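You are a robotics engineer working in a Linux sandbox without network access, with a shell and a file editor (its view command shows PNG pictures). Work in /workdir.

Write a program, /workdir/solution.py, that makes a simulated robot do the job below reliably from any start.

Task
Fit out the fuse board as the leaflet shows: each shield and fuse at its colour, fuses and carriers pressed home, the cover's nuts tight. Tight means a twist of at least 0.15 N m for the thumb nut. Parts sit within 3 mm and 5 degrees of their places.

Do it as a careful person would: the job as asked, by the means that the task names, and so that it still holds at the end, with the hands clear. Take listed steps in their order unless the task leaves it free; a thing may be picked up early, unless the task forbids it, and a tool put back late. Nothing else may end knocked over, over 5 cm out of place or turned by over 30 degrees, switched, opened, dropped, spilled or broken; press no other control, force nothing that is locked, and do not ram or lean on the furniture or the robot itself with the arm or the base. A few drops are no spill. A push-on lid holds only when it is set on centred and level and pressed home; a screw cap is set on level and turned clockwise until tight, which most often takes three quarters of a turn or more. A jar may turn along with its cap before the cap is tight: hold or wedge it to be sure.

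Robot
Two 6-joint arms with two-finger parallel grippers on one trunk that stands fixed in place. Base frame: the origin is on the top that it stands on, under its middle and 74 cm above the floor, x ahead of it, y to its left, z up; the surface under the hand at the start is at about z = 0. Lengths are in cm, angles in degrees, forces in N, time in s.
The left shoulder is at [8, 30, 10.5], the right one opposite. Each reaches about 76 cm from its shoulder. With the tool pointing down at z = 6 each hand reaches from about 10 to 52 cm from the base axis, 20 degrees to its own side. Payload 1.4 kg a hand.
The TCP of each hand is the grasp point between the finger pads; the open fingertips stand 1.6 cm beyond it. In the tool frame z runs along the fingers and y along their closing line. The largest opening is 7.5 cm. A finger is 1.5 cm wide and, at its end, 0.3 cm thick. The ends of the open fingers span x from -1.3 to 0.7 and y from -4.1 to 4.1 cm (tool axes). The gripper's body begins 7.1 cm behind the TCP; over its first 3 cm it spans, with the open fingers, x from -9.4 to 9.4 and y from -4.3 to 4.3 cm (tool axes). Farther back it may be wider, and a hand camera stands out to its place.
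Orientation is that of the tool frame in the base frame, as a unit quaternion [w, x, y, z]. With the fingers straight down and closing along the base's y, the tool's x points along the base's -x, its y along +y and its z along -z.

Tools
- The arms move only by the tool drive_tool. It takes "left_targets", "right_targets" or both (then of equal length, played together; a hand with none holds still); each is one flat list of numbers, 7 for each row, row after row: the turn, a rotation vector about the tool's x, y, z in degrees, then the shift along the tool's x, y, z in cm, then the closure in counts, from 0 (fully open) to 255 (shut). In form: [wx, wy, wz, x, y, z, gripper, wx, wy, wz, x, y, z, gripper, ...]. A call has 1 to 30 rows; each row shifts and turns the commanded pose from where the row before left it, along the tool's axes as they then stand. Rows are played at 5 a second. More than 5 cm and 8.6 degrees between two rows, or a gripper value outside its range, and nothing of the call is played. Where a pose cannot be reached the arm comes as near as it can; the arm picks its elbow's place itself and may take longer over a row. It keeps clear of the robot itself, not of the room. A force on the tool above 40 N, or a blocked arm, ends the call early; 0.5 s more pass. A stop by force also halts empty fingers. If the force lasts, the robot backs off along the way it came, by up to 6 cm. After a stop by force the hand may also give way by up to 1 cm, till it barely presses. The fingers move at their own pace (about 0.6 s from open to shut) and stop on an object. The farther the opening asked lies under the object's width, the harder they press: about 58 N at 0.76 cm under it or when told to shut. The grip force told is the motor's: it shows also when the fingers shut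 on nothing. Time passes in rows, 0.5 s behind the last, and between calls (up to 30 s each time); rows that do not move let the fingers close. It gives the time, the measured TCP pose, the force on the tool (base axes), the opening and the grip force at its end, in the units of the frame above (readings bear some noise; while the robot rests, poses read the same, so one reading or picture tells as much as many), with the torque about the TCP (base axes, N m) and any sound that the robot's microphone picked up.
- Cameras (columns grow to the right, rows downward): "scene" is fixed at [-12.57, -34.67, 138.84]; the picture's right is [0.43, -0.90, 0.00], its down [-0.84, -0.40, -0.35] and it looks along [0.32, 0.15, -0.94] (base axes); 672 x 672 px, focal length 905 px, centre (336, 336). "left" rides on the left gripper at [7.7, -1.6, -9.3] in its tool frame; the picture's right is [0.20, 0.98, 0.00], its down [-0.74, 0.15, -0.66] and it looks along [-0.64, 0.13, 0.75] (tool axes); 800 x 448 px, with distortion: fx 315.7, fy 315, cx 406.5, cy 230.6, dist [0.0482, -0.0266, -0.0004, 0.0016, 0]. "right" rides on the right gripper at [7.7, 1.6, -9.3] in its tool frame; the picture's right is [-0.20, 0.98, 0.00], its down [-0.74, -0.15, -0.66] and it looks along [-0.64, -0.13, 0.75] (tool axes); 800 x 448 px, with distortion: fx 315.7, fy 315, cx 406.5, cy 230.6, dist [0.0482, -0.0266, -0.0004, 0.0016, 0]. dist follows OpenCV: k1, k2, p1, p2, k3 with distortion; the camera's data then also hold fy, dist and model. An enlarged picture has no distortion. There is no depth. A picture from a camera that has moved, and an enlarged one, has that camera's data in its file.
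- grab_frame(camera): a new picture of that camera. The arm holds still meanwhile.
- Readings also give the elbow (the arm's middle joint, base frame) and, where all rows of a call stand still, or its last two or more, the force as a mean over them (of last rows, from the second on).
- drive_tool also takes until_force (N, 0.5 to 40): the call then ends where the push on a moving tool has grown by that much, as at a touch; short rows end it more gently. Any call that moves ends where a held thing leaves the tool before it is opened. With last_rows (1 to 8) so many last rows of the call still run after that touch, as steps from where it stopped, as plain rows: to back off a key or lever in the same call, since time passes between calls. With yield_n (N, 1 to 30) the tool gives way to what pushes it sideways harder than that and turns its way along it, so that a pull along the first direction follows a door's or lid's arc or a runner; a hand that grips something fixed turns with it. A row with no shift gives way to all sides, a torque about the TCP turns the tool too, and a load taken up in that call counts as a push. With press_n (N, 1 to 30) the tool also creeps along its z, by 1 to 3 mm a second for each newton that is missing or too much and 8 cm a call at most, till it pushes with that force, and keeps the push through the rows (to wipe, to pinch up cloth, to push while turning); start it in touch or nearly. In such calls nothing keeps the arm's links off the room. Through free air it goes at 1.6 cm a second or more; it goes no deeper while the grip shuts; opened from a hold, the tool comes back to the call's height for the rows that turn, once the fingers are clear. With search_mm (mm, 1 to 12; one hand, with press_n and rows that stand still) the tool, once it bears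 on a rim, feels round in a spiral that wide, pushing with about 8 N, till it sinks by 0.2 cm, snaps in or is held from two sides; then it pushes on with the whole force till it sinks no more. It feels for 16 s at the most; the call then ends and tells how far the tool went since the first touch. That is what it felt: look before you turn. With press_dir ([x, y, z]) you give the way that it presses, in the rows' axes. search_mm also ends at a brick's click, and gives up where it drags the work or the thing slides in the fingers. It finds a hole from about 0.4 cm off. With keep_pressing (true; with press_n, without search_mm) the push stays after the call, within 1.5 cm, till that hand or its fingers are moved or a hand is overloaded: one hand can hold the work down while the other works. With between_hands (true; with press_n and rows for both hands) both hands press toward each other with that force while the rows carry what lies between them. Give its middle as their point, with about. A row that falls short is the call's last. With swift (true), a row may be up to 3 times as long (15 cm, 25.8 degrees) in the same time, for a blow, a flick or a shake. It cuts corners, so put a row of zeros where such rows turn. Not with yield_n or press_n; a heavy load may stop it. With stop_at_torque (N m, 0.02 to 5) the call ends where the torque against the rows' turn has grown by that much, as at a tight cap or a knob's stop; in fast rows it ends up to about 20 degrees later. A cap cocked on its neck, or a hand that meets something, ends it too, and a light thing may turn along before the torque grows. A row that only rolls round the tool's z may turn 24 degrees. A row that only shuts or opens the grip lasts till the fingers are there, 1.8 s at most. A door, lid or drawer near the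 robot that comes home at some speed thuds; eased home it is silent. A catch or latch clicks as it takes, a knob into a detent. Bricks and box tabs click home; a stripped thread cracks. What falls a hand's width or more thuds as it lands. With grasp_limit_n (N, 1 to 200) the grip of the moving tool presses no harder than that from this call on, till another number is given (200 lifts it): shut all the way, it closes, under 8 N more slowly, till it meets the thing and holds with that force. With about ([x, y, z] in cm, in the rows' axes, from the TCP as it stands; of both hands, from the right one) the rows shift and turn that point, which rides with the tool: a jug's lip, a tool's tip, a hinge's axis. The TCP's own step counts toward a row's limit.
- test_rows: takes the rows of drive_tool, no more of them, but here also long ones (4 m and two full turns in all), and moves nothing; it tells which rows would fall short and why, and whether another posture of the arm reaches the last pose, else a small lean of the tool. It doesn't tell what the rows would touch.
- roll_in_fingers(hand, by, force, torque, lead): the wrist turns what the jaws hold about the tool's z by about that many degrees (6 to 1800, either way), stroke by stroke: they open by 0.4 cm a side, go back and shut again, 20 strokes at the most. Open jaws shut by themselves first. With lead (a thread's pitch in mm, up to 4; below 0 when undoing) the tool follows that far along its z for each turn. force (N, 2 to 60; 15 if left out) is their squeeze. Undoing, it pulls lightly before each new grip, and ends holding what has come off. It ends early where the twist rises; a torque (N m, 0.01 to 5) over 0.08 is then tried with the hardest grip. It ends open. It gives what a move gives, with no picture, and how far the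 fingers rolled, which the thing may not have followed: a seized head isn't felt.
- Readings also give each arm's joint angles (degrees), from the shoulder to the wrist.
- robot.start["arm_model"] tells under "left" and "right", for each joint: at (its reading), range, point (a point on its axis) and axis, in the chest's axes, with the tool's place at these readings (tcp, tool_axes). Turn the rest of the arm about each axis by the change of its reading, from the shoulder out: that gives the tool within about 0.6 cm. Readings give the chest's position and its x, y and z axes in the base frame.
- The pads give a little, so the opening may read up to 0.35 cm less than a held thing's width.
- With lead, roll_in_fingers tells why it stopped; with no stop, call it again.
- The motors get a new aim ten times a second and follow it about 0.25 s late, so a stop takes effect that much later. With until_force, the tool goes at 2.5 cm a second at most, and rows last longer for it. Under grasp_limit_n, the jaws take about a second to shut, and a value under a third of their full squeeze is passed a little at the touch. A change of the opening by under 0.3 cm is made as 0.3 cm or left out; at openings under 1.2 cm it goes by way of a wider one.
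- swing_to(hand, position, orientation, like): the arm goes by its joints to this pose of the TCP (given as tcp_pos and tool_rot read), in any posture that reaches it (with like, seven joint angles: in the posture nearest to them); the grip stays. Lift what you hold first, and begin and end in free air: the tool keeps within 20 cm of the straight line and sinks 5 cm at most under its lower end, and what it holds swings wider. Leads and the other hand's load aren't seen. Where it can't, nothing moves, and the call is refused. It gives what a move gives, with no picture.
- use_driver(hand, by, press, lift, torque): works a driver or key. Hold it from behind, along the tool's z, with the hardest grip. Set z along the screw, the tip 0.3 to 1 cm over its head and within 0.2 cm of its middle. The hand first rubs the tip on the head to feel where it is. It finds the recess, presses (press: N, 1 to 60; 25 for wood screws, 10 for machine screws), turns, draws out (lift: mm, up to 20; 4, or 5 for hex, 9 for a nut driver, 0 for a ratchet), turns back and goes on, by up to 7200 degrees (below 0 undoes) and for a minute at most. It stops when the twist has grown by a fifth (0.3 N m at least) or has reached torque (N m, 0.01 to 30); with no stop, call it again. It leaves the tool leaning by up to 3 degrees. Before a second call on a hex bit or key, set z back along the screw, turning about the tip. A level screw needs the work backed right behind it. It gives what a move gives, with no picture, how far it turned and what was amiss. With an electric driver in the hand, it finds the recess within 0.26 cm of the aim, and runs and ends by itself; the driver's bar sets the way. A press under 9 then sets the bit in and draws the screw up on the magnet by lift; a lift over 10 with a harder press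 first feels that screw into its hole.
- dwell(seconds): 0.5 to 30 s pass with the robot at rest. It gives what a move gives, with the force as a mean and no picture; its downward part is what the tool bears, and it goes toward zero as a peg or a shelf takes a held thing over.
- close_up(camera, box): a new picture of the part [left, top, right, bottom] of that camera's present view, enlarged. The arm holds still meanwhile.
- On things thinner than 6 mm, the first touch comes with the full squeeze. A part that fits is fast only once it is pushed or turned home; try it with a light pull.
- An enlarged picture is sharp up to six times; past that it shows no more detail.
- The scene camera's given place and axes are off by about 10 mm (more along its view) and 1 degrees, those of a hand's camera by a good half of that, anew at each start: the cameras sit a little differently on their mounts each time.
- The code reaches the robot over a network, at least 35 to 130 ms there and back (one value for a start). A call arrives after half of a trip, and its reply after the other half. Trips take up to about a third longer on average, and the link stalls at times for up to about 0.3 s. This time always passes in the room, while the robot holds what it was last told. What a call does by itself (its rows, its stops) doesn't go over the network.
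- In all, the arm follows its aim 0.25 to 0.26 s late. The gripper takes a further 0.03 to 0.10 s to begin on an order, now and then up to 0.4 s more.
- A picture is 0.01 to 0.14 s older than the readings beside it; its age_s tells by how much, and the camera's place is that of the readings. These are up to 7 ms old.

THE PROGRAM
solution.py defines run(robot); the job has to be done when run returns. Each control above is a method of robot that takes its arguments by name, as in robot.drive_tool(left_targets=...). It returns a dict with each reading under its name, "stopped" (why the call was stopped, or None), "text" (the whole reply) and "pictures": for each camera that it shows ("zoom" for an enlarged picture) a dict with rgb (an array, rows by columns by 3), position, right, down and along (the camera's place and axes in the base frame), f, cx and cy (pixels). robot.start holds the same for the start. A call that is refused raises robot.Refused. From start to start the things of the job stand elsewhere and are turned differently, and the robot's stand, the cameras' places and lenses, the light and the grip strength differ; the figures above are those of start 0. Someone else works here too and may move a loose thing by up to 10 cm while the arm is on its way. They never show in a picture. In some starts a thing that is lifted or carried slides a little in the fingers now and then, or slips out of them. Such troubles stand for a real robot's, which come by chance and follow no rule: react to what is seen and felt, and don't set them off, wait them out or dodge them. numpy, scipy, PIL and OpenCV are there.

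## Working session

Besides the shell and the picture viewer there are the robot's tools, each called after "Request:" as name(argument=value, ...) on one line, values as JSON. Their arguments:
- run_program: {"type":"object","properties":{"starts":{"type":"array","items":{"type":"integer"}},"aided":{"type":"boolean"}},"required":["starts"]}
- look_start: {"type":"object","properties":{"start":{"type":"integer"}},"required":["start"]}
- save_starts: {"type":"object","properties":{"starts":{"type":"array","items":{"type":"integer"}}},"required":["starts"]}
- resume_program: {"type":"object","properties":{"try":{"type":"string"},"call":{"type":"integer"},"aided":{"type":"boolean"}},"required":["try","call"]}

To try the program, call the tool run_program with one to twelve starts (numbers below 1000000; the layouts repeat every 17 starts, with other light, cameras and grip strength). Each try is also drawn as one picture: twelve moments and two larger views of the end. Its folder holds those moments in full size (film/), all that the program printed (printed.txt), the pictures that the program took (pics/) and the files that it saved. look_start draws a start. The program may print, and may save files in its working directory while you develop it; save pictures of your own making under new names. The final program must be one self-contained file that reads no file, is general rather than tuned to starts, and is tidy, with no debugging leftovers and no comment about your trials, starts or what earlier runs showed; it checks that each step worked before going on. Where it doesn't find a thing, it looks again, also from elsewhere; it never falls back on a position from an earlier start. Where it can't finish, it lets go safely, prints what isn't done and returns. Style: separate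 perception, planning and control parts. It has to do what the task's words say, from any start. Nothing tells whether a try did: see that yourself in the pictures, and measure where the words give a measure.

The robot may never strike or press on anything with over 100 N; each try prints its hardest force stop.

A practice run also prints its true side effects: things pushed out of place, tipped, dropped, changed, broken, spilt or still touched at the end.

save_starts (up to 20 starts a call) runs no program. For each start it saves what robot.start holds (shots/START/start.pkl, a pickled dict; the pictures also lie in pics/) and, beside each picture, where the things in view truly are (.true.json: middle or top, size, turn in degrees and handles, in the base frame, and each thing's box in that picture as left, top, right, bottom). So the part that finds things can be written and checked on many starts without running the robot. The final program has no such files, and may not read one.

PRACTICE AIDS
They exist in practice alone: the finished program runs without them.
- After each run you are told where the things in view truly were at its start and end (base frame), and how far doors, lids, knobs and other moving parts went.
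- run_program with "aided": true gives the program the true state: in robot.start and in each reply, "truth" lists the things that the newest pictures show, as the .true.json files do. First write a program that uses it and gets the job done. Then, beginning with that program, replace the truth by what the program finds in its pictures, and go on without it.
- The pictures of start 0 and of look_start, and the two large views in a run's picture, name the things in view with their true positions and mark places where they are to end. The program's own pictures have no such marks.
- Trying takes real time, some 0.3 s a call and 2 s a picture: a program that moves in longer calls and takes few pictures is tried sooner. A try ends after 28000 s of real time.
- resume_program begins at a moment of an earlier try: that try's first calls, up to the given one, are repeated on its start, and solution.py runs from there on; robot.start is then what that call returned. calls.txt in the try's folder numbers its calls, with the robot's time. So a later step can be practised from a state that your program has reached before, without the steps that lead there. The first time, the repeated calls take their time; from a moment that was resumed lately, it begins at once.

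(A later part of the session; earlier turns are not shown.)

```bash
cd /workdir && cat src/60_job.py
```

```text
# ======================================================================================
# The job
# ======================================================================================

LIGHT_SQUEEZE, SQUEEZE, HARDEST_SQUEEZE = 18, 40, 200
SNUG, TIGHT = 0.12, 0.35    # twists as they are read, with the joints' friction in them
MOST_TURNS = 9
LIGHT_PUSH, PUSH, HARD_PUSH = 18, 26, 31
FLEX = 0.07    # how far the arm bends at a light touch
ATTEMPTS = 16
# Where to try, along the board's axes, when a thing catches on its way down; it is lined up anew for each round.
ROUNDS = [(0.08, 0.1) * np.array(offsets) for offsets in (
    [(0, 0)],
    [(1, 0), (-1, 0), (0, 0), (2, 0), (-2, 0)],
    [(0.5, 1), (-0.5, -1), (1.5, 0), (-1.5, 0), (-0.5, 1), (0.5, -1)],
    [(3, 0), (-3, 0), (0, 2), (0, -2), (0, 0)],
    [(2, 1), (-2, -1), (2, -1), (-2, 1), (4.5, 0), (-4.5, 0)])]


class Job:
    """Goes through the leaflet's steps, checks each one, and tries again where one goes wrong."""

    def __init__(self, robot):
        self.robot, calibration = robot, Calibration()
        self.arms = [Arm(robot, side, calibration) for side in ("left", "right")]
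        self.world = World(calibration)
        self.scout = Scout(robot, self.world, self.arms)
        self.planner = Planner(self.world, self.arms)

    @property
    def holder(self):
        return next((arm for arm in self.arms if arm.held), None)

    def go(self, arm, goal):
        if np.abs(arm.posture - goal).max() > 1.5:
            for posture in self.planner.route(arm, goal):
                arm.follow([posture], 2.5 if arm.held else 3.5)

    def park(self, but=None):
        for arm in self.arms:
            if arm is not but and not arm.parked:
                self.go(arm, PARKED)
                arm.get_in_step()

    def travel(self, arm, goal):
        """Parks the other arm, then takes this one to a posture."""
        if goal is None:
            raise Setback("the %s arm doesn't reach that far" % arm.side)
        self.park(arm)
        self.go(arm, goal)

    # Finding things

    def survey(self):
        for arm in self.arms:
            arm.get_in_step()
            arm.follow([swung(0), PARKED], rest=2)
            self.scout.fingers(arm)
        views = [self.scout.overview()]
        for arm in self.arms:
            arm.follow([swung(35)])
        views.append(self.scout.overview())
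        for arm in self.arms:
            arm.follow([PARKED])
            arm.open_to(WIDEST)
        seen = sight_board(views)
        found = seen if seen.score > 0.55 else best_of([seen, sight_board(self.look_about())])
        if not found.score:
            raise Setback("the board can't be found")
        self.world.calibration.set_board(found.pose)
        for arm in sorted(self.arms, key=lambda each: norm(found.pose[:3, 3] - each.kin.foot)):
            self.calibrate(arm)
        if found is seen:
            self.scout.align(views, seen.pose)
        leaflet = sight_leaflet(views, self.world.board)
        if leaflet.score < 0.5:
            leaflet = best_of([leaflet, sight_leaflet(self.look_about(), self.world.board)])
        self.world.leaflet = leaflet.pose
        for view in views:
            self.world.observe(view)

    def look_about(self):
        """Wide views of the table ahead from both hands."""
        views = []
        for arm in self.arms:
            for azimuth in (-40, 0, 40):
                arm.follow([lookout(arm, azimuth, 22, 0)], rest=2)
                views.append(arm.look())
            arm.follow([PARKED])
        return views

    def calibrate(self, arm):
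        """Looks at the board from three sides, and from more where it doesn't show well, to learn the arm's errors."""
        towards, seen = self.world.board[:3, 3] - arm.kin.foot, 0
        for aside, yaw in ((0, 0), (-20, 40), (20, -40), (-10, 20), (10, -20), (-25, 60), (25, -60)):
            if seen < 3:
                arm.follow([lookout(arm, bearing(towards) + aside, np.clip(norm(towards) - 8, 18, 25), yaw)], rest=2)
                try:
                    self.scout.board(arm, doubt=1.5 if seen else 4, enough=0.7)
                    seen += 1
                except Setback as setback:
                    print("Looking again:", setback)
        arm.follow([PARKED])
        if not seen:
            raise Setback("the %s hand doesn't see the board" % arm.side)

    def searches(self, near):
        """Looks for loose things from one place after another, beginning round a place where one was."""
        for arm in self.arms:
            if near is not None and norm(arm.tool[:3, 3] - near) < 25:
                self.scout.everything(arm)
                yield
        board = self.world.board[:3, 3]
        nearest = min(self.arms, key=lambda arm: norm(board - arm.kin.foot))
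        for yaw in (0, 50) if near is not None and norm((near - board)[:2]) < 20 else ():
            self.travel(nearest, lookout(nearest, bearing(board - nearest.kin.foot), np.clip(norm(board - nearest.kin.foot) - 6, 18, 25), yaw))
            self.scout.board_top(nearest)
            yield
        for angle in (-80, 35, -25):
            for arm in self.arms:
                self.go(arm, swung(angle))
            self.world.observe(self.scout.overview())
            yield
        for arm in sorted(self.arms, key=lambda each: norm(each.kin.foot - (board if near is None else near))):
            for azimuth, radius, yaw in ((65, 19, -85), (5, 19, -85), (-50, 22, 0), (-65, 19, 85), (-5, 19, 85), (50, 22, 0), (0, 22, 0)):
                self.travel(arm, lookout(arm, azimuth, radius, yaw))
                self.scout.everything(arm)
                yield

    def find(self, kind):
        """The loose things of a kind; searches if none is known."""
        lost = self.world.loose(kind)
        searches = self.searches(lost[0].place if lost else None)
        while not any(thing.score > 0.2 for thing in self.world.loose(kind)):
            if next(searches, "done"):
                self.world.misses.clear()
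                raise Setback("the %s can't be found" % kind.name)
        return [thing for thing in self.world.loose(kind) if thing.score > 0.2]

    # Taking things and laying them down

    def fetch(self, seat):
        """Takes a thing for a seat, or first the fuse that lies on it."""
        things = self.find(seat.kind)
        if self.planner.robot_near(np.array([thing.place for thing in things]), 16):
            self.park()
        thing, move = self.planner.choose(things, seat)
        for lap in range(4):
            arm = move.arm
            self.travel(arm, self.planner.backed_off(arm, taking_pose(thing.pose, move.grip), LOOK_HEIGHT))
            arm.open_to(move.opening)
            expected, on_table = thing.place, thing.on_table
            self.scout.surroundings(arm, thing.place, thing.kind.half.max() + 6)
            if not self.scout.thing(arm, thing, 1.5):
                self.world.miss(thing)
                raise Setback("the %s isn't where it was" % thing.kind.name)
            burden = self.world.burden(thing)
            if burden:
                thing, move = self.planner.choose([burden], None)
            elif lap < 2 and (thing.on_table != on_table or not self.planner.still_good(thing, move)):
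                thing, move = self.planner.choose([thing], seat if thing.kind is seat.kind else None)
            elif norm(thing.place - expected) < 2.5:
                try:
                    return self.take(thing, move)
                except Setback:
                    self.planner.avoid(arm, taking_pose(thing.pose, move.grip), 14)
                    raise

    def take(self, thing, move):
        arm, name = move.arm, thing.kind.name
        for _ in range(4):
            ready = raised(taking_pose(thing.pose, move.grip), READY)
            if close(arm.tool, ready, 0.25, 3):
                break
            arm.glide(ready, 1.5)
            if not self.scout.thing(arm, thing, 0.8):
                thing.score = 0
                raise Setback("the %s has gone" % name)
        if self.reach_round(arm, thing, move.grip):
            tool, skew = arm.tool, move.grip.skew
            arm.shut(SQUEEZE)
            excess = arm.opening - move.grip.width
            if -0.4 < excess < (0.06 + 0.02 * abs(skew) if thing.kind.family == "fuse" else 0.3 + 0.06 * abs(skew)):
                askew = bool(skew) and excess > 0.15
                arm.take_hold(thing, inverse(tool) @ stepped(thing.pose, (0, 0, 0, 0, 0, 0 if askew else skew)), askew)
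                arm.glide(ready, 0.6)
                if not self.scout.held(arm):
                    raise Setback("the %s has left the hand" % name)
                return
            arm.open_to(move.opening)
        arm.glide(ready)
        raise Setback("the fingers didn't get hold of the %s" % name)

    @staticmethod
    def reach_round(arm, thing, grip):
        """Brings the open fingers down round a thing. Beside a fuse they feel for the table, to get their depth right."""
        pose, eye = taking_pose(thing.pose, grip), (arm.tool @ arm.mount)[:3, 3]
        if thing.kind.family == "fuse" and thing.on_table:
            table = raised(pose, -carry(pose, finger_points(2.0))[:, 2].min())
            arm.glide(raised(table, 0.6), 0.7)
            early = arm.lower(raised(table, -1.5), give=0.55) - 1.5 + FLEX
            if early > 0.9:
                return False
            thing.pose = shifted(thing.pose, (eye - thing.place) * early / (eye - thing.place)[2])
            pose = taking_pose(thing.pose, grip)
            arm.glide(pose, 0.7)
            arm.settle(pose, 0.07)
            return True
        arm.glide(pose, 0.7)
        stays = arm.tool[2, 3] - pose[2, 3]
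        if stays > 0.6:
            return False
        arm.settle(raised(pose, stays if stays > 0.25 else 0), 0.07, 2)
        return True

    def let_go(self, arm, play, lift):
        thing, pose = arm.held, arm.tool @ arm.hold
        arm.open_to(arm.opening + play)
        thing.take(Fit(pose, None, 0.9))
        arm.held, thing.held = None, False
        arm.rise(lift)
        return thing

    def lay_down(self, arm):
        """Lays the held thing on a bare place from which it can be taken to its seat."""
        thing = arm.held
        seat = next(seat for seat in seats() if seat.kind is thing.kind and seat.name not in self.world.filled)
        for _ in range(3):
            cost, pose = self.planner.setting_down(arm, thing, inverse(arm.hold), arm.opening, seat)
            if pose is None:
                raise Setback("there is no place to lay the %s" % thing.kind.name)
            self.travel(arm, self.planner.backed_off(arm, pose @ levelled(thing.kind, inverse(arm.hold)), LOOK_HEIGHT))
            self.scout.surroundings(arm, pose[:3, 3], thing.kind.half.max() + 5)
            if clearance(carry(pose, skin(thing.kind)), self.planner.soft_bodies()) > 0.5:
                break
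        self.scout.held(arm)
        pose = pose @ levelled(thing.kind, inverse(arm.hold))
        pose = raised(pose, -carry(pose, arm.points())[:, 2].min())
        arm.glide(raised(pose, 1.2), 1.2)
        arm.lower(raised(pose, -0.8))
        self.let_go(arm, 1.0, READY)
        thing.pose = upright((*thing.place[:2], thing.kind.height), bearing(thing.pose[:3, 0]))

    # Fitting things

    def bring(self, arm, seat):
        """Carries the held thing over its seat. Gives its pose on the board, or None if the grip doesn't suit."""
        grip = inverse(arm.hold)
        cost, home = self.planner.seating(arm, seat, grip, arm.opening, self.planner.hard_bodies())
        if cost == NEVER or arm.askew:
            return None
        self.travel(arm, arm.kin.solve(raised(home @ levelled(seat.kind, grip), seat.entry + 0.6)))
        return inverse(self.world.board) @ home

    def line_up(self, arm, seat, home, height):
        """Brings the held thing to a height right over its home, by eye. Gives the tool's pose for home."""
        for _ in range(4):
            board = self.scout.board(arm, home[:3, 3])
            if not self.scout.held(arm):
                raise Setback("the %s has left the hand" % seat.kind.name)
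            pose = board @ home @ levelled(seat.kind, inverse(arm.hold))
            lined_up = close(arm.tool, raised(pose, height), 0.25, 1.5)
            arm.settle(raised(pose, height))
            if lined_up:
                break
        return pose

    def feel_in(self, arm, seat, home, enough, push=0):
        """Lowers the held thing to within enough of its home, trying a little to each side where it catches.

        A push fit gets its push once the thing is that far down.
        """
        for offsets in ROUNDS:
            pose, height = self.line_up(arm, seat, home, seat.entry), seat.entry
            for offset in offsets:
                aim = shifted(pose, self.world.board[:3, :2] @ offset)
                arm.settle(raised(aim, height), 0.04)
                stays = arm.lower(raised(aim, -0.1)) - 0.1
                if push and stays < enough:
                    arm.push_down(push)
                    stays = arm.tool[2, 3] - aim[2, 3]
                if stays < (0.3 if push else enough):
                    return
                height = stays + 0.45
                arm.glide(raised(arm.tool, 0.45), 0.4)
            arm.glide(raised(arm.tool, seat.entry - height))
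        raise Setback("the %s won't go on" % seat.kind.name)

    def is_home(self, arm, thing, home):
        """Looks whether a thing is home, from other places too if it doesn't show well."""
        start, thing.score = arm.tool, 0
        for yaw, back in ((0, 0), (35, 3), (-35, 3), (0, 7)):
            posture = self.planner.backed_off(arm, stepped(start, (0, 0, 0, 0, 0, yaw)), back) if back else arm.posture
            if posture is not None:
                self.go(arm, posture)
                off = self.scout.seated(arm, thing, home)
                if off is not None:
                    height, angle = (0.11, 9) if thing.kind.family == "fuse" else (0.28, 4.5)
                    home_already = norm(off[:3]) < 0.28 and off[2] < height and norm(off[3:]) < angle
                    if home_already or thing.score > 0.8:
                        return home_already
        return False

    def confirm(self, arm, thing, seat, home):
        if not self.is_home(arm, thing, home):
            raise Setback("the %s isn't home" % seat.name)
        self.world.fit_in(thing, seat, home)

    def press_home(self, arm, thing, seat, home):
        """Pushes a thing that sits in its seat home with the fingertips, till it is seen to be there."""
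        yaw = bearing(arm.tool[:3, 1]) - 90
        for force in (PUSH, HARD_PUSH, HARD_PUSH):
            if thing.score == 0 or norm((thing.place - carry(self.world.board, home[:3, 3]))[:2]) > 1.0:
                break
            tips = self.planner.pressing(arm, thing.place + Z * seat.kind.height, yaw)
            arm.glide(raised(tips, 0.9))
            arm.open_to(0)
            arm.settle(raised(tips, 0.25))
            arm.push_down(force)
            arm.glide(raised(tips, 1.5))
            arm.open_to(2 * seat.kind.half[1] + 2)
            if self.is_home(arm, thing, home):
                return self.world.fit_in(thing, seat, home)
        raise Setback("the %s isn't home" % seat.name)

    def put_shield(self, arm, seat, home):
        self.feel_in(arm, seat, home, 0.35)
        self.confirm(arm, self.let_go(arm, 1.0, 3.8), seat, home)

    def put_fuse(self, arm, seat, home):
        """The clips leave no room for the fingers: the fuse is started in them and pushed home with the fingertips."""
        self.start_fuse(arm, seat, home)
        self.press_home(arm, self.let_go(arm, 0.9, 0.9 + seat.kind.height), seat, home)

    def start_fuse(self, arm, seat, home):
        """Feels for the top of the clips, then pushes the held fuse in till the fingertips meet them."""
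        top = mouth(seat.kind)
        pose = self.line_up(arm, seat, home, seat.entry)
        self.scout.deepen(arm, np.clip(arm.lower(raised(pose, top - 1.2), 0.2) - 1.2 + FLEX, -0.7, 0.5))
        along = 0
        for _ in range(4):
            arm.glide(raised(arm.tool, 0.7), 0.4)
            aim = shifted(self.line_up(arm, seat, home, top + 0.55), self.world.board[:3, 1] * along)
            for height in (0.3, 0.1):
                arm.settle(raised(aim, top + height), 0.035)
            arm.push_down(LIGHT_PUSH)
            off = self.scout.seated(arm, arm.held, home)
            if off is not None:
                if off[2] < top - 0.3 or off[2] < top + 0.05 and abs(off[1]) < 0.06:
                    return
                along = np.clip(along - 0.7 * off[1], -0.15, 0.15)
        raise Setback("the %s won't start in its clips" % seat.name)

    def put_carrier(self, arm, seat, home):
        self.feel_in(arm, seat, home, 1.0, PUSH)
        self.press_home(arm, self.let_go(arm, 1.4, 2.6), seat, home)

    def put_cover(self, arm, seat, home):
        self.feel_in(arm, seat, home, 0.9)
        self.confirm(arm, self.let_go(arm, 1.4, 5), seat, home)

    def put_nut(self, arm, seat, home):
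        self.level_nut(arm, seat, shifted(home, (-0.36 * home[0, 3], 0, 0)))
        self.feel_in(arm, seat._replace(entry=1.1), raised(home, THREAD), 0.27)
        place, thing = (arm.tool @ arm.hold)[:3, 3] - Z * THREAD, self.let_go(arm, 1.2, 0)
        for _ in range(3):
            tight = arm.manages(self.screw_down, arm, place)
            arm.open_to(4.5)
            arm.rise(2.2)
            if self.is_home(arm, thing, home) and tight:
                return self.world.fit_in(thing, seat, home)
            place = carry(self.world.board, home[:3, 3])
            if thing.score == 0 or norm((thing.place - place)[:2]) > 0.5:
                break
            place[:2] = thing.place[:2]
        raise Setback("the %s doesn't get tight" % seat.name)

    def screw_down(self, arm, place):
        """Turns a nut with a light grip, stroke by stroke, till it is snug, and then tight."""
        first, last = self.planner.stroke(arm, place)
        for turned in np.arange(0, MOST_TURNS * 360, max(norm(step_between(first, last)[3:]), 30)):
            self.grip_nut(arm, raised(first, 0.2 * (turned < 720)), LIGHT_SQUEEZE)
            snug = not arm.manages(arm.glide, raised(last, -0.1)) or arm.twist > SNUG
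            if (snug or turned > (MOST_TURNS - 2) * 360) and self.tighten(arm, first, last):
                return
        raise Setback("the nut doesn't get tight")

    def level_nut(self, arm, seat, perch):
        """Stands the nut on the cover and takes it anew, so that it sits level and at a known depth in the fingers."""
        pose = self.line_up(arm, seat, perch, seat.entry)
        arm.lower(raised(pose, -1.1), 0.25)
        nut = arm.tool @ arm.hold
        place = np.r_[nut[:2, 3], (pose @ arm.hold)[2, 3]]
        self.grip_nut(arm, nut_grip(place, bearing(arm.tool[:3, 1]) - 90), SQUEEZE)
        arm.hold, arm.droop = inverse(arm.tool) @ upright(place, bearing(nut[:3, 0])), None
        arm.rise(seat.entry)

    @staticmethod
    def grip_nut(arm, pose, squeeze):
        arm.open_to(3.4)
        arm.glide(pose)
        if norm(step_between(arm.tool, pose)[:3]) > 0.15:
            arm.get_in_step()
            arm.settle(pose, 0.08, 2)
        arm.shut(squeeze)
        if not 1.7 < arm.opening < 2.6:
            arm.open_to(4.5)
            raise Setback("the fingers didn't shut on the nut as they should")

    def tighten(self, arm, first, last):
        """Turns a nut on in small steps with the hardest grip. Tells whether it has got tight."""
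        share, most = 4 / norm(step_between(first, last)[3:]), 0
        for _ in range(4):
            self.grip_nut(arm, first, HARDEST_SQUEEZE)
            for step in range(1, 9):
                went_on = arm.manages(arm.glide, blend(first, last, min(1, step * share)))
                most = max(most, arm.twist)
                if most > TIGHT:
                    return True
                if not went_on:
                    break
            if most < SNUG:
                break
        return most > 0.8 * TIGHT

    # Going through the steps

    def recover(self):
        """Gets the arms back under control and clear, and notes a thing that has left the hand."""
        for arm in self.arms:
            if not arm.in_step:
                arm.get_in_step()
            if arm.held and not self.scout.held(arm):
                self.let_go(arm, 1.0, 0).score = 0
            if not arm.parked:
                arm.rise(3)

    def fill(self, seat):
        """Goes on till a seat has its thing."""
        for attempt in range(ATTEMPTS):
            try:
                if attempt:
                    self.recover()
                if self.holder is None:
                    self.fetch(seat)
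                arm = self.holder
                if arm is not None:
                    arm.tries += 1
                    home = self.bring(arm, seat) if arm.held.kind is seat.kind and arm.tries <= 2 else None
                    if home is not None:
                        return getattr(self, "put_" + seat.kind.family)(arm, seat, home)
                    self.lay_down(arm)
            except Setback as setback:
                print("Trying again:", setback)
        raise Setback("the %s couldn't be fitted" % seat.name)

    def stand_clear(self):
        """Lays down what is still held and parks the arms."""
        for arm in self.arms:
            try:
                if arm.held:
                    self.lay_down(arm)
                self.go(arm, PARKED)
            except Setback as setback:
                print("Not parked:", setback)


def run(robot):
    job = Job(robot)
    try:
        job.survey()
        for seat in seats():
            job.fill(seat)
    except Setback as setback:
        print("Stopped:", setback)
    job.stand_clear()
    undone = [seat.name for seat in seats() if seat.name not in job.world.filled]
    print("Not done: " + ", ".join(undone) if undone else "The fuse board is fitted out.")
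```

```bash
cd /workdir && cat src/00_head.py src/22_things.py src/36_world.py src/38_scout.py
```

```text
"""Fits out the fuse board: shields, fuses, carriers, cover and thumb nuts, in the leaflet's order.

The file has five parts: geometry, models, perception, planning and control, followed by the job
that ties them together. Lengths are in cm, angles in degrees, forces in N and torques in N m.
"""
import bisect
import itertools
import math
from collections import namedtuple
from functools import lru_cache

import cv2
import numpy as np
from scipy.spatial import ConvexHull
from scipy.spatial.transform import Rotation


class Setback(Exception):
    """A step didn't work out."""


COLOURS = ("white", "blue", "red", "green")
TINTS = {"white": (1, 1, 1), "blue": (-0.5, -0.3, 0.8), "red": (0.8, -0.45, -0.4), "green": (-0.6, 0.7, -0.3),
         "cream": (0.6, 0.55, -0.3), "brass": (0.5, 0.1, -0.85), "wood": (0.5, 0.0, -0.85), "dark": (-1, -1, -1)}

# The board's frame: the origin on the table under the middle of the slots, x from white to green.
SLOT_PITCH = 3.4
BOARD_TOP = 4.2
PEDESTAL_TOP = 5.9
STUD_X = 8.3
PILLAR_TOP = 8.63
STUD_TOP = 10.14
CLIP_FLOOR = 6.12
CARRIER_LEVEL = 6.8
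COVER_LEVEL = 8.3
NUT_LEVEL = 9.82
THREAD = 0.48    # how far a nut is screwed down from where its thread takes

SHIELD_HALF = np.array([1.45, 2.65, 0.5])
CARRIER_HALF = np.array([1.36, 2.3, 1.59])
COVER_HALF = np.array([9.6, 3.47, 2.6])
COVER_PLATE = 0.85
NUT_HALF = np.array([1.05, 1.05, 0.7])
REST_HALF = np.array([7.5, 2.8, 1.15])
CRADLES = [(x, 0, 0.75) for x in (-5.4, -1.8, 1.8, 5.4)]
CRADLE_FLOOR = 1.265
FUSE_SIZES = {"white": (0.3175, 1.15), "blue": (0.52, 1.3), "red": (0.635, 1.45), "green": (0.835, 1.75)}


def slot_x(slot):
    return (slot - 1.5) * SLOT_PITCH


def mouth(kind):
    """How far above its seat a fuse lies on its clips before it is pressed in."""
    return 0.35 + 0.6 * kind.half[0]


def board_shape():
    shape = Shape()
    for slot, step in enumerate([(1, 1, 1), (-0.1, 0.35, 0.93), (1, 0, 0), (-0.2, 0.95, 0.2)]):
        x = slot_x(slot)
        shape.patch((x - 1.3, -5.52), (x + 1.3, -4.71), BOARD_TOP + 0.02, (12, 4), step)
        shape.box((x - 1, -1.9, BOARD_TOP - 1), (x + 1, 1.9, PEDESTAL_TOP), (5, 8, 0), ANY, 0.2, False, weight=0.3)
    shape.box((-12.11, -7.5, 0.1), (16.93, 7.5, 1.14), (40, 24, 2), (0.3, -0.2, -0.9), 0.15)
    shape.box((-10.18, -5.76, 1.14), (14.96, 5.76, BOARD_TOP), (40, 20, 4), (-1, -0.9, -0.6), 0.46)
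    shape.box((10.9, -3, BOARD_TOP), (13.9, 3, 5.11), (8, 16, 2), (1, 1, 0.8), 0.12)
    shape.box((11.8, -1.79, 5.11), (12.97, -0.44, 6.14), (4, 4, 2), (0, -1, -0.8), 0.15)
    for x in (-STUD_X, STUD_X):
        shape.rod((x, 0, BOARD_TOP), (x, 0, PILLAR_TOP), 0.56, 10, ANY)
        shape.rim((x, 0, PILLAR_TOP), Z, 0.56, 16, ANY, 0.05)
        shape.rod((x, 0, PILLAR_TOP), (x, 0, STUD_TOP - 0.1), 0.25, 6, ANY)
    return shape


def shield_shape(colour):
    shape, step = Shape(), TINTS[colour]
    (width, length, height), inner_width, inner_length, radius = SHIELD_HALF, 1.07, 1.97, 0.08
    shape.box(-SHIELD_HALF, SHIELD_HALF, (12, 20, 4), step, radius, solid=False)
    for sign in (-1, 1):
        xs, ys = sorted((sign * inner_width, sign * width)), sorted((sign * inner_length, sign * length))
        shape.solids.append(Solid.box((xs[0], -length, -height), (xs[1], length, height)))
        shape.solids.append(Solid.box((-width, ys[0], -height), (width, ys[1], height)))
        x, y = sign * (inner_width + radius), sign * (inner_length + radius)
        for up in (-1, 1):
            z = up * (height - radius)
            shape.edge((x, -inner_length, z), (x, inner_length, z), Z * up, -X * sign, 14, step, radius)
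            shape.edge((-inner_width, y, z), (inner_width, y, z), Z * up, -Y * sign, 8, step, radius)
    return shape


def fuse_shape(colour):
    shape, step = Shape(), TINTS[colour]
    radius, length = FUSE_SIZES[colour]
    body = length - 0.5
    shape.rod(-Y * body, Y * body, radius - 0.02, 14, step)
    for way in (-Y, Y):
        shape.rod(way * body, way * length, radius, 3, ANY, 0.5)
        shape.rim(way * length, way, radius, 24, ANY, 0.05, weight=0.5)
        shape.band(way * body, way, radius, 28, step)
    return shape


def carrier_shape():
    shape = Shape()
    shape.box(-CARRIER_HALF, CARRIER_HALF, (12, 20, 14), TINTS["cream"], 0.08)
    return shape


def cover_shape():
    """The cover is clear; its dark frames, its handle and its holes show."""
    shape, step = Shape(), (-0.3, -0.68, -0.68)
    length, width, height = COVER_HALF
    shape.box((-length, -width, 0.71), (length, width, COVER_PLATE), (30, 12, 0), step, 0.03, False, False)
    shape.patch((-9.02, -2.89), (9.02, 2.89), COVER_PLATE, (30, 10), step, -1)
    shape.box((-2.465, -0.565, COVER_PLATE), (2.465, 0.565, height), (14, 4, 4), step, 0.15)
    for sign in (-1, 1):
        for x, y, z, side in ((length, width, 0.71, -Z), (9.5, 3.35, -1.96, Z), (9.5, 3.35, -height, -Z)):
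            shape.edge((-x, sign * y, z), (x, sign * y, z), Y * sign, side, 24, step, style=PAINT)
            shape.edge((sign * x, -y, z), (sign * x, y, z), X * sign, side, 10, step, style=PAINT)
        shape.rim(np.array([sign * STUD_X, 0, 0.8]), Z, 0.34, 12, TINTS["dark"], style=PAINT, weight=0.5)
    return shape


def nut_shape(glaring=False):
    shape, step = Shape(), TINTS["brass"]
    knurls, top, underside = 1.16, Z * NUT_HALF[2], -Z * 0.25
    shape.rod(underside, top, knurls, 6, step, 0.5)
    shape.rim(underside, -Z, knurls, 36, step, 0.02, weight=0.5)
    shape.rim(top, Z, knurls, 36, TINTS["white"] if glaring else step, 0.02, weight=0.5)
    shape.rim(top, Z, knurls, 36, TINTS["white"] if glaring else ANY, style=PAINT, weight=0.5)
    shape.rim(top, Z, 0.3, 24, ANY, style=PAINT)
    return shape


def rest_shape():
    shape = Shape()
    length, width, height = REST_HALF
    shape.box(-REST_HALF, (length, width, 1.0 - height), (30, 12, 2), TINTS["wood"], 0.15)
    return shape


def cradle(radius, length):
    """The side plates and end tabs between which a fuse lies in the rest, in the fuse's frame."""
    parts = [((-radius - 0.17, length - 0.5, -radius), (radius + 0.17, length - 0.05, 0.22)),
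             ((-0.25, length - 0.05, -radius), (0.25, length + 0.45, 0.05))]
    return [Solid.box(*part).at(upright((0, 0, 0), yaw)) for part in parts for yaw in (0, 180)]


def leaflet_shape():
    """The leaflet stands like a tent; its printed face looks along -y."""
    shape = Shape()
    half, foot, top = 21.0, 9.65, np.array([0, 3.6, 26.5])
    low, rise = np.array([0, -foot, 0]), unit(top + Y * foot)
    facing = np.cross(X, rise)
    shape.edge(low - X * half, low + X * half, facing, -rise, 60, (1, 1, 0.7), style=PAINT)
    for side in (-X, X):
        shape.edge(low + side * half, low + side * half + rise * 16, facing, side, 20, (1, 1, 0.7), style=PAINT)
    shape.solids.append(Solid([corner + side * half for corner in (low, top, Y * foot) for side in (-X, X)]))
    return shape


class Kind:
    """One sort of thing: its shape, its colour, and how high its middle is when it lies on the table."""

    def __init__(self, family, colour, shape, half, count=1):
        self.family, self.colour, self.shape, self.half, self.count = family, colour, shape, np.array(half), count
        self.looks = [shape] + ([nut_shape(glaring=True)] if family == "nut" else [])
        self.name = "%s %s" % (colour, family) if family in ("shield", "fuse") else family
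        self.height = 0.0 if family in ("board", "leaflet") else self.half[2]
        self.depth_doubt = 0.7 if family in ("fuse", "nut") else 0    # the height of small things can't be told so well
        self.flat = 10 if self.depth_doubt else math.degrees(0.38 / self.half.max())    # the slope that passes for level
        self.solids = shape.solids if family in ("board", "leaflet", "shield") else [Solid.box(-self.half, self.half)]
        if family == "cover":
            self.solids = [Solid.box(-self.half, (*self.half[:2], COVER_PLATE))] + shape.solids


BOARD = Kind("board", "brown", board_shape(), (14.5, 7.5, 5))
LEAFLET = Kind("leaflet", "white", leaflet_shape(), (21, 9.65, 13))
REST = Kind("rest", "wood", rest_shape(), REST_HALF)
SHIELDS = [Kind("shield", colour, shield_shape(colour), SHIELD_HALF) for colour in COLOURS]
FUSES = [Kind("fuse", colour, fuse_shape(colour), np.array(FUSE_SIZES[colour])[[0, 1, 0]]) for colour in COLOURS]
CARRIER = Kind("carrier", "cream", carrier_shape(), CARRIER_HALF, 4)
COVER = Kind("cover", "dark", cover_shape(), COVER_HALF)
NUT = Kind("nut", "brass", nut_shape(), NUT_HALF, 2)
LOOSE = [REST, COVER, CARRIER, *SHIELDS, NUT, *FUSES]


# A finger in the tool frame, from its tip back: z, x of its front edge, x of its back edge, thickness.
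FINGER = np.array([(1.62, 0.71, -0.65, 0.3), (-1.19, 0.7, -2.85, 0.77), (-4.5, 0.76, -5.4, 2.13),
                   (-7.1, 0.76, -7.4, 2.13)])
FINGERTIP = FINGER[0, 0]
WIDEST = 7.5


@lru_cache(64)
def finger_shape(opening):
    shape, step = Shape(), TINTS["dark"]
    for sign in (-1, 1):
        def at(x, thickness, z):
            return np.array([x, sign * (opening / 2 + thickness), z])

        inward = -Y * sign
        shape.edge(at(0.71, 0, 1.4), at(0.65, 0, -1), inward, X, 12, step)
        shape.edge(at(0.45, 0, 1.6), at(-0.8, 0, 1.43), inward, Z, 8, step)
        shape.edge(at(-0.8, 0, 1.38), at(-5.03, 0.17, -4), inward, unit((-1, 0, 0.6)), 30, step)
        shape.edge(at(0.7, 0.32, 1.4), at(0.72, 0.77, -1.19), unit((0, sign, 0.2)), X, 16, step)
        shape.edge(at(0.72, 0.77, -1.19), at(0.76, 2.13, -4.5), unit((0, sign, 0.4)), X, 16, step)
    return shape


@lru_cache(64)
def hand_solids(opening):
    """The fingers and the gripper's body in the tool frame, for what they hide from a camera."""
    solids = [Solid.box((-9.4, -4.3, -22), (1.0, 4.3, -7.1))]
    for sign, pair in itertools.product((-1, 1), zip(FINGER, FINGER[1:])):
        solids.append(Solid([(x, sign * (opening / 2 + out), z) for z, front, back, thickness in pair
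                             for x in (front, back) for out in (0, thickness)]))
    return solids


@lru_cache(64)
def finger_points(opening):
    """Points on the fingers' surface, close together near the tips."""
    points = []
    for z in (FINGERTIP, 1.2, 0.7, 0.1, -0.5, -1.2, -2, -3, -4, -5, -6):
        front, back, thickness = (np.interp(-z, -FINGER[:, 0], FINGER[:, k]) for k in (1, 2, 3))
        points += [(x, sign * (opening / 2 + out), z) for x in np.linspace(back, front, 3 + int((front - back) / 0.9))
                   for out in (0, thickness) for sign in (-1, 1)]
    return np.array(points)


def grid(*ranges):
    return np.array(list(itertools.product(*ranges)), float)


def body_points(camera):
    """Points on the gripper's body and on the camera that rides at the given place."""
    body = grid(np.linspace(-9.4, 0.8, 7), np.linspace(-4.3, 4.3, 6), (-7.1, -10))
    wrist = grid((-8.4, -4.4, -0.4), (-4, 0, 4), (-14, -18, -22, -26))
    lens = grid((-1.7, 0, 1.7), (-1.7, 0, 1.7), (-2, 0, 2)) + camera
    return np.vstack([body, wrist, lens, np.linspace((0, 0, -12), camera, 6)])


def straightened(kind, pose):
    """A pose with the turn that the thing's symmetry leaves free chosen so that its z points up."""
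    place, rotation = pose[:3, 3], pose[:3, :3]
    if kind.family == "fuse":
        across = unit(np.cross(rotation[:, 1], Z))
        return frame(place, np.column_stack([across, rotation[:, 1], np.cross(across, rotation[:, 1])]))
    if kind.family == "shield" and rotation[2, 2] < 0:
        return stepped(pose, (0, 0, 0, 0, 180, 0))
    return pose


def slope(pose):
    return math.degrees(math.acos(np.clip(pose[2, 2], -1, 1)))


class Thing:
    """A loose thing. Its score tells how well its place is borne out; at 0 it has to be found again."""

    def __init__(self, kind, found):
        self.kind, self.home, self.held = kind, None, False
        self.pose, self.score = straightened(kind, found.pose), found.score

    def take(self, found):
        """Takes a new pose; of those that look the same, the one that is turned least from the last."""
        pose = straightened(self.kind, found.pose)
        yaw = bearing(self.pose[:3, 0] @ pose[:3, :3])
        yaw = yaw if self.kind is NUT else 180 * round(yaw / 180)
        self.pose, self.score = stepped(pose, (0, 0, 0, 0, 0, yaw)), found.score

    @property
    def place(self):
        return self.pose[:3, 3]

    @property
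    def on_table(self):
        return slope(self.pose) < self.kind.flat and self.place[2] < self.kind.height + 0.3

    @property
    def tilt(self):
        return turn(Z * -bearing(self.pose[:3, 0])) @ self.pose[:3, :3]

    def bodies(self):
        return [solid.at(self.pose) for solid in self.kind.solids]

    def moved_to(self, pose):
        return Thing(self.kind, Fit(pose, None, 1.0))


class World:
    """What is known about the board, the leaflet and the loose things."""

    def __init__(self, calibration):
        self.calibration, self.leaflet, self.things = calibration, None, []
        self.filled, self.misses = {}, []

    @property
    def board(self):
        return self.calibration.board

    def loose(self, kind=None):
        return [thing for thing in self.things if thing.home is None and not thing.held and kind in (None, thing.kind)]

    def fitted(self):
        return [thing for thing in self.things if thing.home is not None]

    def fit_in(self, thing, seat, home):
        thing.home, thing.score, self.filled[seat.name] = home, 1.0, thing

    def miss(self, thing):
        """Notes that a close look didn't show a thing where it was taken to be."""
        thing.score = 0
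        self.misses.append((thing.kind, thing.place.copy()))

    def false_alarm(self, kind, found):
        return sum(other is kind and norm(place - found.pose[:3, 3]) < 3 for other, place in self.misses) > 1

    def missing(self, kind):
        return kind.count - sum(thing.kind is kind and thing.score > 0 for thing in self.things)

    def fitted_bodies(self, board=None):
        board = self.board if board is None else board
        return [solid.at(board @ thing.home) for thing in self.fitted() for solid in thing.kind.solids]

    def fixtures(self):
        """The bodies that stay where they are."""
        bodies = BOARD.shape.bodies(self.board) + self.fitted_bodies()
        return bodies + (LEAFLET.shape.bodies(self.leaflet) if self.leaflet is not None else [])

    def known(self, kind=None):
        return [thing for thing in self.loose(kind) if thing.score > 0]

    def burden(self, thing):
        """A fuse that lies on top of a thing, or None."""
        for other in self.known():
            if other.kind.family == "fuse" and thing.kind.family != "fuse" and other.place[2] > thing.place[2]:
                if (np.abs(carry(inverse(thing.pose), other.place)[:2]) < thing.kind.half[:2] + 0.2).all():
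                    return other
        return None

    def bearer(self, thing):
        """The loose thing that a fuse lies on or leans on, or None."""
        others = [other for other in self.known() if other.kind.family != "fuse" and thing.kind.family == "fuse"]
        return next((other for other in others if not thing.on_table
                     and clearance(thing.place[None], other.bodies()) < thing.kind.height + 1), None)

    def shapes(self, but=None):
        """The bodies of the fixtures and of the larger loose things."""
        return self.fixtures() + [body for thing in self.known() if thing is not but and thing.kind.family != "fuse"
                                  for body in thing.kind.shape.bodies(thing.pose)]

    def grounded(self, kind, found, view, doubt):
        """A fit that is moved along its line of sight to where something bears it, if its height may be that far off."""
        pose = straightened(kind, found.pose)
        if slope(pose) < kind.flat:
            pose = upright(pose[:3, 3], bearing(pose[:3, 0]))
        height, pixel = kind.half @ np.abs(pose[2, :3]), view.pixels(pose[:3, 3])
        options = [frame(view.ground(pixel, height), pose[:3, :3])]
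        if kind.family == "fuse" and slope(pose) < kind.flat:
            bodies, axis = self.shapes(), np.outer(np.linspace(-1, 1, 9), Y * kind.half[1])
            for body in bodies:
                on_top = frame(view.ground(pixel, body.corners[:, 2].max() + height), pose[:3, :3])
                options += [on_top] * bool(clearance(carry(on_top, axis - Z * height), [body]) < 0.3)
            cradled = frame(view.ground(pixel, CRADLE_FLOOR + height), pose[:3, :3])
            if any(norm((place - cradled[:3, 3])[:2]) < 0.5 for rest in self.known(REST) for place in carry(rest.pose, CRADLES)):
                options = [cradled]
            options = [each for each in options if clearance(carry(each, axis), bodies) > 0] or options
        nearest = min(options, key=lambda each: abs(each[2, 3] - pose[2, 3] - 0.25 * kind.depth_doubt))
        return found._replace(pose=nearest if abs(nearest[2, 3] - pose[2, 3]) < doubt else pose)

    def observe(self, view, around=None, radius=None, level=0):
        """Finds the loose things at about a level in a view, or within radius of a place, and updates their poses."""
        plan, blocks, taken = Plan(view, level + PLAN_HEIGHT, around, radius, self.board), self.fixtures(), {}
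        for kind in LOOSE[bool(level):]:
            if self.loose(kind) or self.missing(kind):
                same = taken.setdefault(kind.colour, [])
                alike = [body for colour in ALIKE.get(kind.colour, ()) for body in taken.get(colour, [])]
                expected = [thing.place for thing in self.known(kind) if plan.should_show(thing, blocks)]
                fits = detect(plan, kind, blocks, same + alike, expected)
                fits = [found for found in fits if not self.false_alarm(kind, found)]
                self.merge(kind, [self.grounded(kind, found, view, 0.4 + 0.035 * view.eye[2]) for found in fits], plan, blocks)
                same += [Solid.box(-kind.half - 0.2, kind.half + 0.2).at(found.pose) for found in fits]

    def merge(self, kind, fits, plan, blocks):
        known = self.loose(kind)
        while known and fits:
            thing, index = min(itertools.product(known, range(len(fits))),
                               key=lambda pair: norm(pair[0].place - fits[pair[1]].pose[:3, 3]))
            if norm(thing.place - fits[index].pose[:3, 3]) > 4.5:
                break
            found = fits.pop(index)
            if found.score > thing.score - 0.15:
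                thing.take(found)
            known.remove(thing)
        for thing in known:
            if plan.should_show(thing, blocks):
                thing.score = min(thing.score, 0.2)
        for found in fits:
            weakest = min(known, key=lambda thing: thing.score, default=None)
            if sum(thing.kind is kind for thing in self.things) < kind.count:
                self.things.append(Thing(kind, found))
            elif weakest is not None and (weakest.score < found.score - 0.1 or kind.count == 1 and found.score > 0.85):
                weakest.take(found)
                known.remove(weakest)

IN_HAND = spread_of(0.4, 0.4, 0.4, 6, 6, 6)
LEVEL = spread_of(0.4, 0.4, 0.4, 0.02, 0.02, 5)
SQUARE = spread_of(0.4, 0.4, 0.4, 0.02, 0.02, 0.02)


def zoom_for(arm, place, size):
    """The enlargement at which something size cm across fills most of the hand camera's picture."""
    return float(np.clip(1.1 * norm(place - (arm.tool @ arm.mount)[:3, 3]) / size, 1, 4.5))


class Scout:
    """Takes the pictures, and keeps the world and the calibration in line with them."""

    def __init__(self, robot, world, arms):
        self.robot, self.world, self.arms = robot, world, arms
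        self.scene_pose = camera_pose(robot.start["pictures"]["scene"])

    def overview(self):
        """A sharp picture from the scene camera."""
        whole = self.robot.grab_frame(camera="scene")["pictures"]["scene"]
        part = whole["rgb"].shape[0] // 3
        view = stitch(whole, [[self.robot.close_up(camera="scene", box=[x, y, x + part, y + part])["pictures"]["zoom"]
                               for x in range(0, 3 * part, part)] for y in range(0, 3 * part, part)])
        view.pose = self.scene_pose
        view.blocks = MAST + [body for arm in self.arms
                              for body in arm.kin.stand() + arm.kin.links(arm.posture) + arm.blocks()]
        return view

    def align(self, views, seen):
        """Corrects the scene camera's pose by the board, which its views show at seen."""
        board = self.world.board
        found = fit(views, BOARD.shape, board, camera_doubt(self.scene_pose, board, 1.5), 0.3, start=seen)
        self.scene_pose = board @ inverse(found.pose) @ self.scene_pose
        for view in views:
            view.pose = self.scene_pose

    def fingers(self, arm):
        """Measures how the hand's camera sits, by the fingers at three openings."""
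        shots = []
        for width, zoom in ((WIDEST, 1.0), (4.5, 1.6), (2.0, 2.5)):
            arm.open_to(width)
            shots.append((arm.look(zoom, carry(arm.tool, -Z)), round(arm.opening, 2)))
        mount, score = find_mount(shots, arm.nominal_mount)
        if score > 0.6:
            arm.mount = mount
        return score > 0.6

    @staticmethod
    def learn(arm, views, found, height=None):
        """Lets the calibration learn from a fit, and gives the fit's pose as it then stands."""
        relative = inverse(views[0].pose) @ found.pose
        arm.learn(views, found, height)
        return views[0].pose @ relative

    def board(self, arm, spot=None, doubt=1.0, enough=0.5, blocks=()):
        """The board's pose as the arm sees it from where it is, the sharpest round a spot on the board."""
        guess = self.world.board
        views = [arm.look(zoom_for(arm, guess[:3, 3], 26), guess[:3, 3])]
        if spot is not None:
            place = carry(guess, spot)
            views.append(arm.look(zoom_for(arm, place, 9), place))
        found = find_board(views, guess, doubt, self.world.fitted_bodies() + arm.load() + list(blocks))
        if found.score < enough:
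            raise Setback("the board doesn't show where it should")
        return self.learn(arm, views, found)

    def thing(self, arm, thing, radius):
        """Measures a loose thing that lies within radius of its known place. Tells whether it is there."""
        kind, search, bearer = thing.kind, SEARCHES[thing.kind.family], self.world.bearer(thing)
        if bearer:
            self.thing(arm, bearer, radius)
        view = arm.look(zoom_for(arm, thing.place, 2 * (kind.half.max() + radius)), thing.place)
        fuse = kind.family == "fuse"
        blocks = self.world.shapes(thing) if fuse and slope(thing.pose) > kind.flat else self.world.fixtures()
        poses = [stepped(thing.pose, (0, 0, 0, 0, 0, yaw)) for yaw in ((0,) if kind is NUT else (0, -6, 6))]
        found = spot_kind(view, kind, poses, radius, blocks, 3, min(search.grain, 0.12))
        if found.score < 0.8:
            spread = ANY_SLOPE if fuse else ROUGHLY_FLAT
            others = [vetted(view, kind, fit([view], kind.shape, thing.pose, spread, reach, blocks)) for reach in (0.15, 0.4)]
            others += [identify(view, kind, found.pose[:3, 3], thing.place[2] - kind.height, blocks)] if fuse else []
            found = best_of([found] + others)
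        if found.score < search.enough + 0.04:
            return False
        flat = slope(straightened(kind, found.pose)) < kind.flat
        if flat and fuse:
            found = fit([view], kind.shape, upright(found.pose[:3, 3], bearing(found.pose[:3, 1]) - 90), LEVEL, 0.1, blocks)
        elif flat and abs(found.pose[2, 3] - kind.height) < 0.9:
            found = found._replace(pose=self.learn(arm, [view], found, kind.height))
        thing.take(self.world.grounded(kind, found, view, kind.depth_doubt + 0.3 * fuse))
        return True

    def surroundings(self, arm, place, radius):
        """Looks for loose things within radius of a place."""
        self.world.observe(arm.look(zoom_for(arm, place, 1.6 * radius), place), place, radius)

    def board_top(self, arm):
        """Looks for loose things that lie on the board."""
        self.board(arm)
        for place in carry(self.world.board, [(x, 0, BOARD_TOP) for x in (-5, 5)]):
            view = arm.look(zoom_for(arm, place, 15), place)
            for level in (BOARD_TOP, 6.6, 8.8):
                self.world.observe(view, place, 8, level)

    def everything(self, arm):
        """Looks for loose things in all that the hand's camera shows, quarter by quarter."""
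        for across, down in itertools.product((-0.6, 0.6), (-0.35, 0.35)):
            view = arm.look(1.7, carry(arm.tool @ arm.mount, np.array([across, down, 1]) * 20))
            self.world.observe(view, view.eye, 40)

    def held(self, arm):
        """Measures how the thing in the hand sits, also where it has slid. Tells whether it is still held."""
        kind, tool = arm.held.kind, arm.tool
        hold = arm.hold if arm.askew else squared(kind, arm.hold)
        if arm.opening < 0.55 * arm.width:
            return False
        guess, ends = tool @ hold, kind.family == "fuse"
        if ends and not by_the_ends(hold):    # the fingers hide it
            return True
        view = arm.look(zoom_for(arm, guess[:3, 3], 2 * kind.half.max() + 1.5), guess[:3, 3])
        spread = SQUARE if ends or kind is NUT else IN_HAND
        found = max((fit([view], kind.shape, pose, spread, reach) for pose in (guess, tool @ arm.hold)[:1 if ends else 2]
                     for reach in (0.12, 0.3)), key=lambda each: each.score)
        for angles, margin in (([0], 0.08), ((-16, -8, 8, 16), 0.1), ((-45, -35, -25, 25, 35, 45), 0.2))[:1 if ends else 3]:
            if found.score < 0.78:
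                poses = [tool @ frame(hold[:3, 3], turn(Y * angle) @ hold[:3, :3]) for angle in angles]
                other = locate([view], kind.shape, poses, 1.6, spread, (), len(poses), 0.08, tool[:3, 1])
                found = other if other.score > max(found.score, 0.5) + margin else found
        if found.score > 0.5:
            across = unit(np.cross(guess[:3, 3] - view.eye, tool[:3, 1]))
            if arm.droop is None or abs(across @ (found.pose[:3, 3] - guess[:3, 3])) < 0.2:
                arm.droop = np.clip(found.pose[2, 3] - guess[2, 3], -kind.depth_doubt, kind.depth_doubt)
            arm.hold = inverse(tool) @ found.pose
            self.deepen(arm, arm.droop)
        return True

    @staticmethod
    def deepen(arm, drop):
        """Takes the held thing to hang lower than it seemed, on the same line of sight."""
        pose = arm.tool @ arm.hold
        sight = pose[:3, 3] - (arm.tool @ arm.mount)[:3, 3]
        arm.hold = inverse(arm.tool) @ shifted(pose, sight * drop / max(-sight[2], 3))

    def seated(self, arm, thing, home):
        """How a thing that was let go at its home is shifted and turned from there; None if it doesn't show."""
        kind = thing.kind
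        try:
            board = self.board(arm, home[:3, 3], blocks=[solid.at(self.world.board @ home) for solid in kind.solids])
        except Setback:
            return None
        home = board @ (upright(home[:3, 3], 0) if kind.family == "fuse" else home)
        view = arm.look(zoom_for(arm, home[:3, 3], 2 * kind.half.max() + 2.5), home[:3, 3])
        sight = np.abs(carry(inverse(home), view.eye)[:2])
        turns = (8, 0.02, 4) if kind.family == "fuse" else (2, 2, 2)
        spread = spread_of(*np.where(sight == sight.max(), 0.005, 0.3), 0.3, *turns)
        blocks = self.world.fixtures() if kind.family in ("shield", "carrier") else []
        poses = [raised(home, height) for height in (0, 0.35, 0.7)]
        if kind.family == "fuse":
            poses += [stepped(home, (0, 0, 0.35, tilt, 0, 0)) for tilt in (-12, 12)]
        found = max((fit([view], kind.shape, pose, spread, 0.15, blocks) for pose in poses), key=lambda each: each.score)
        if found.score < 0.5:
            return None
        thing.take(found)
        return step_between(home, found.pose)
```

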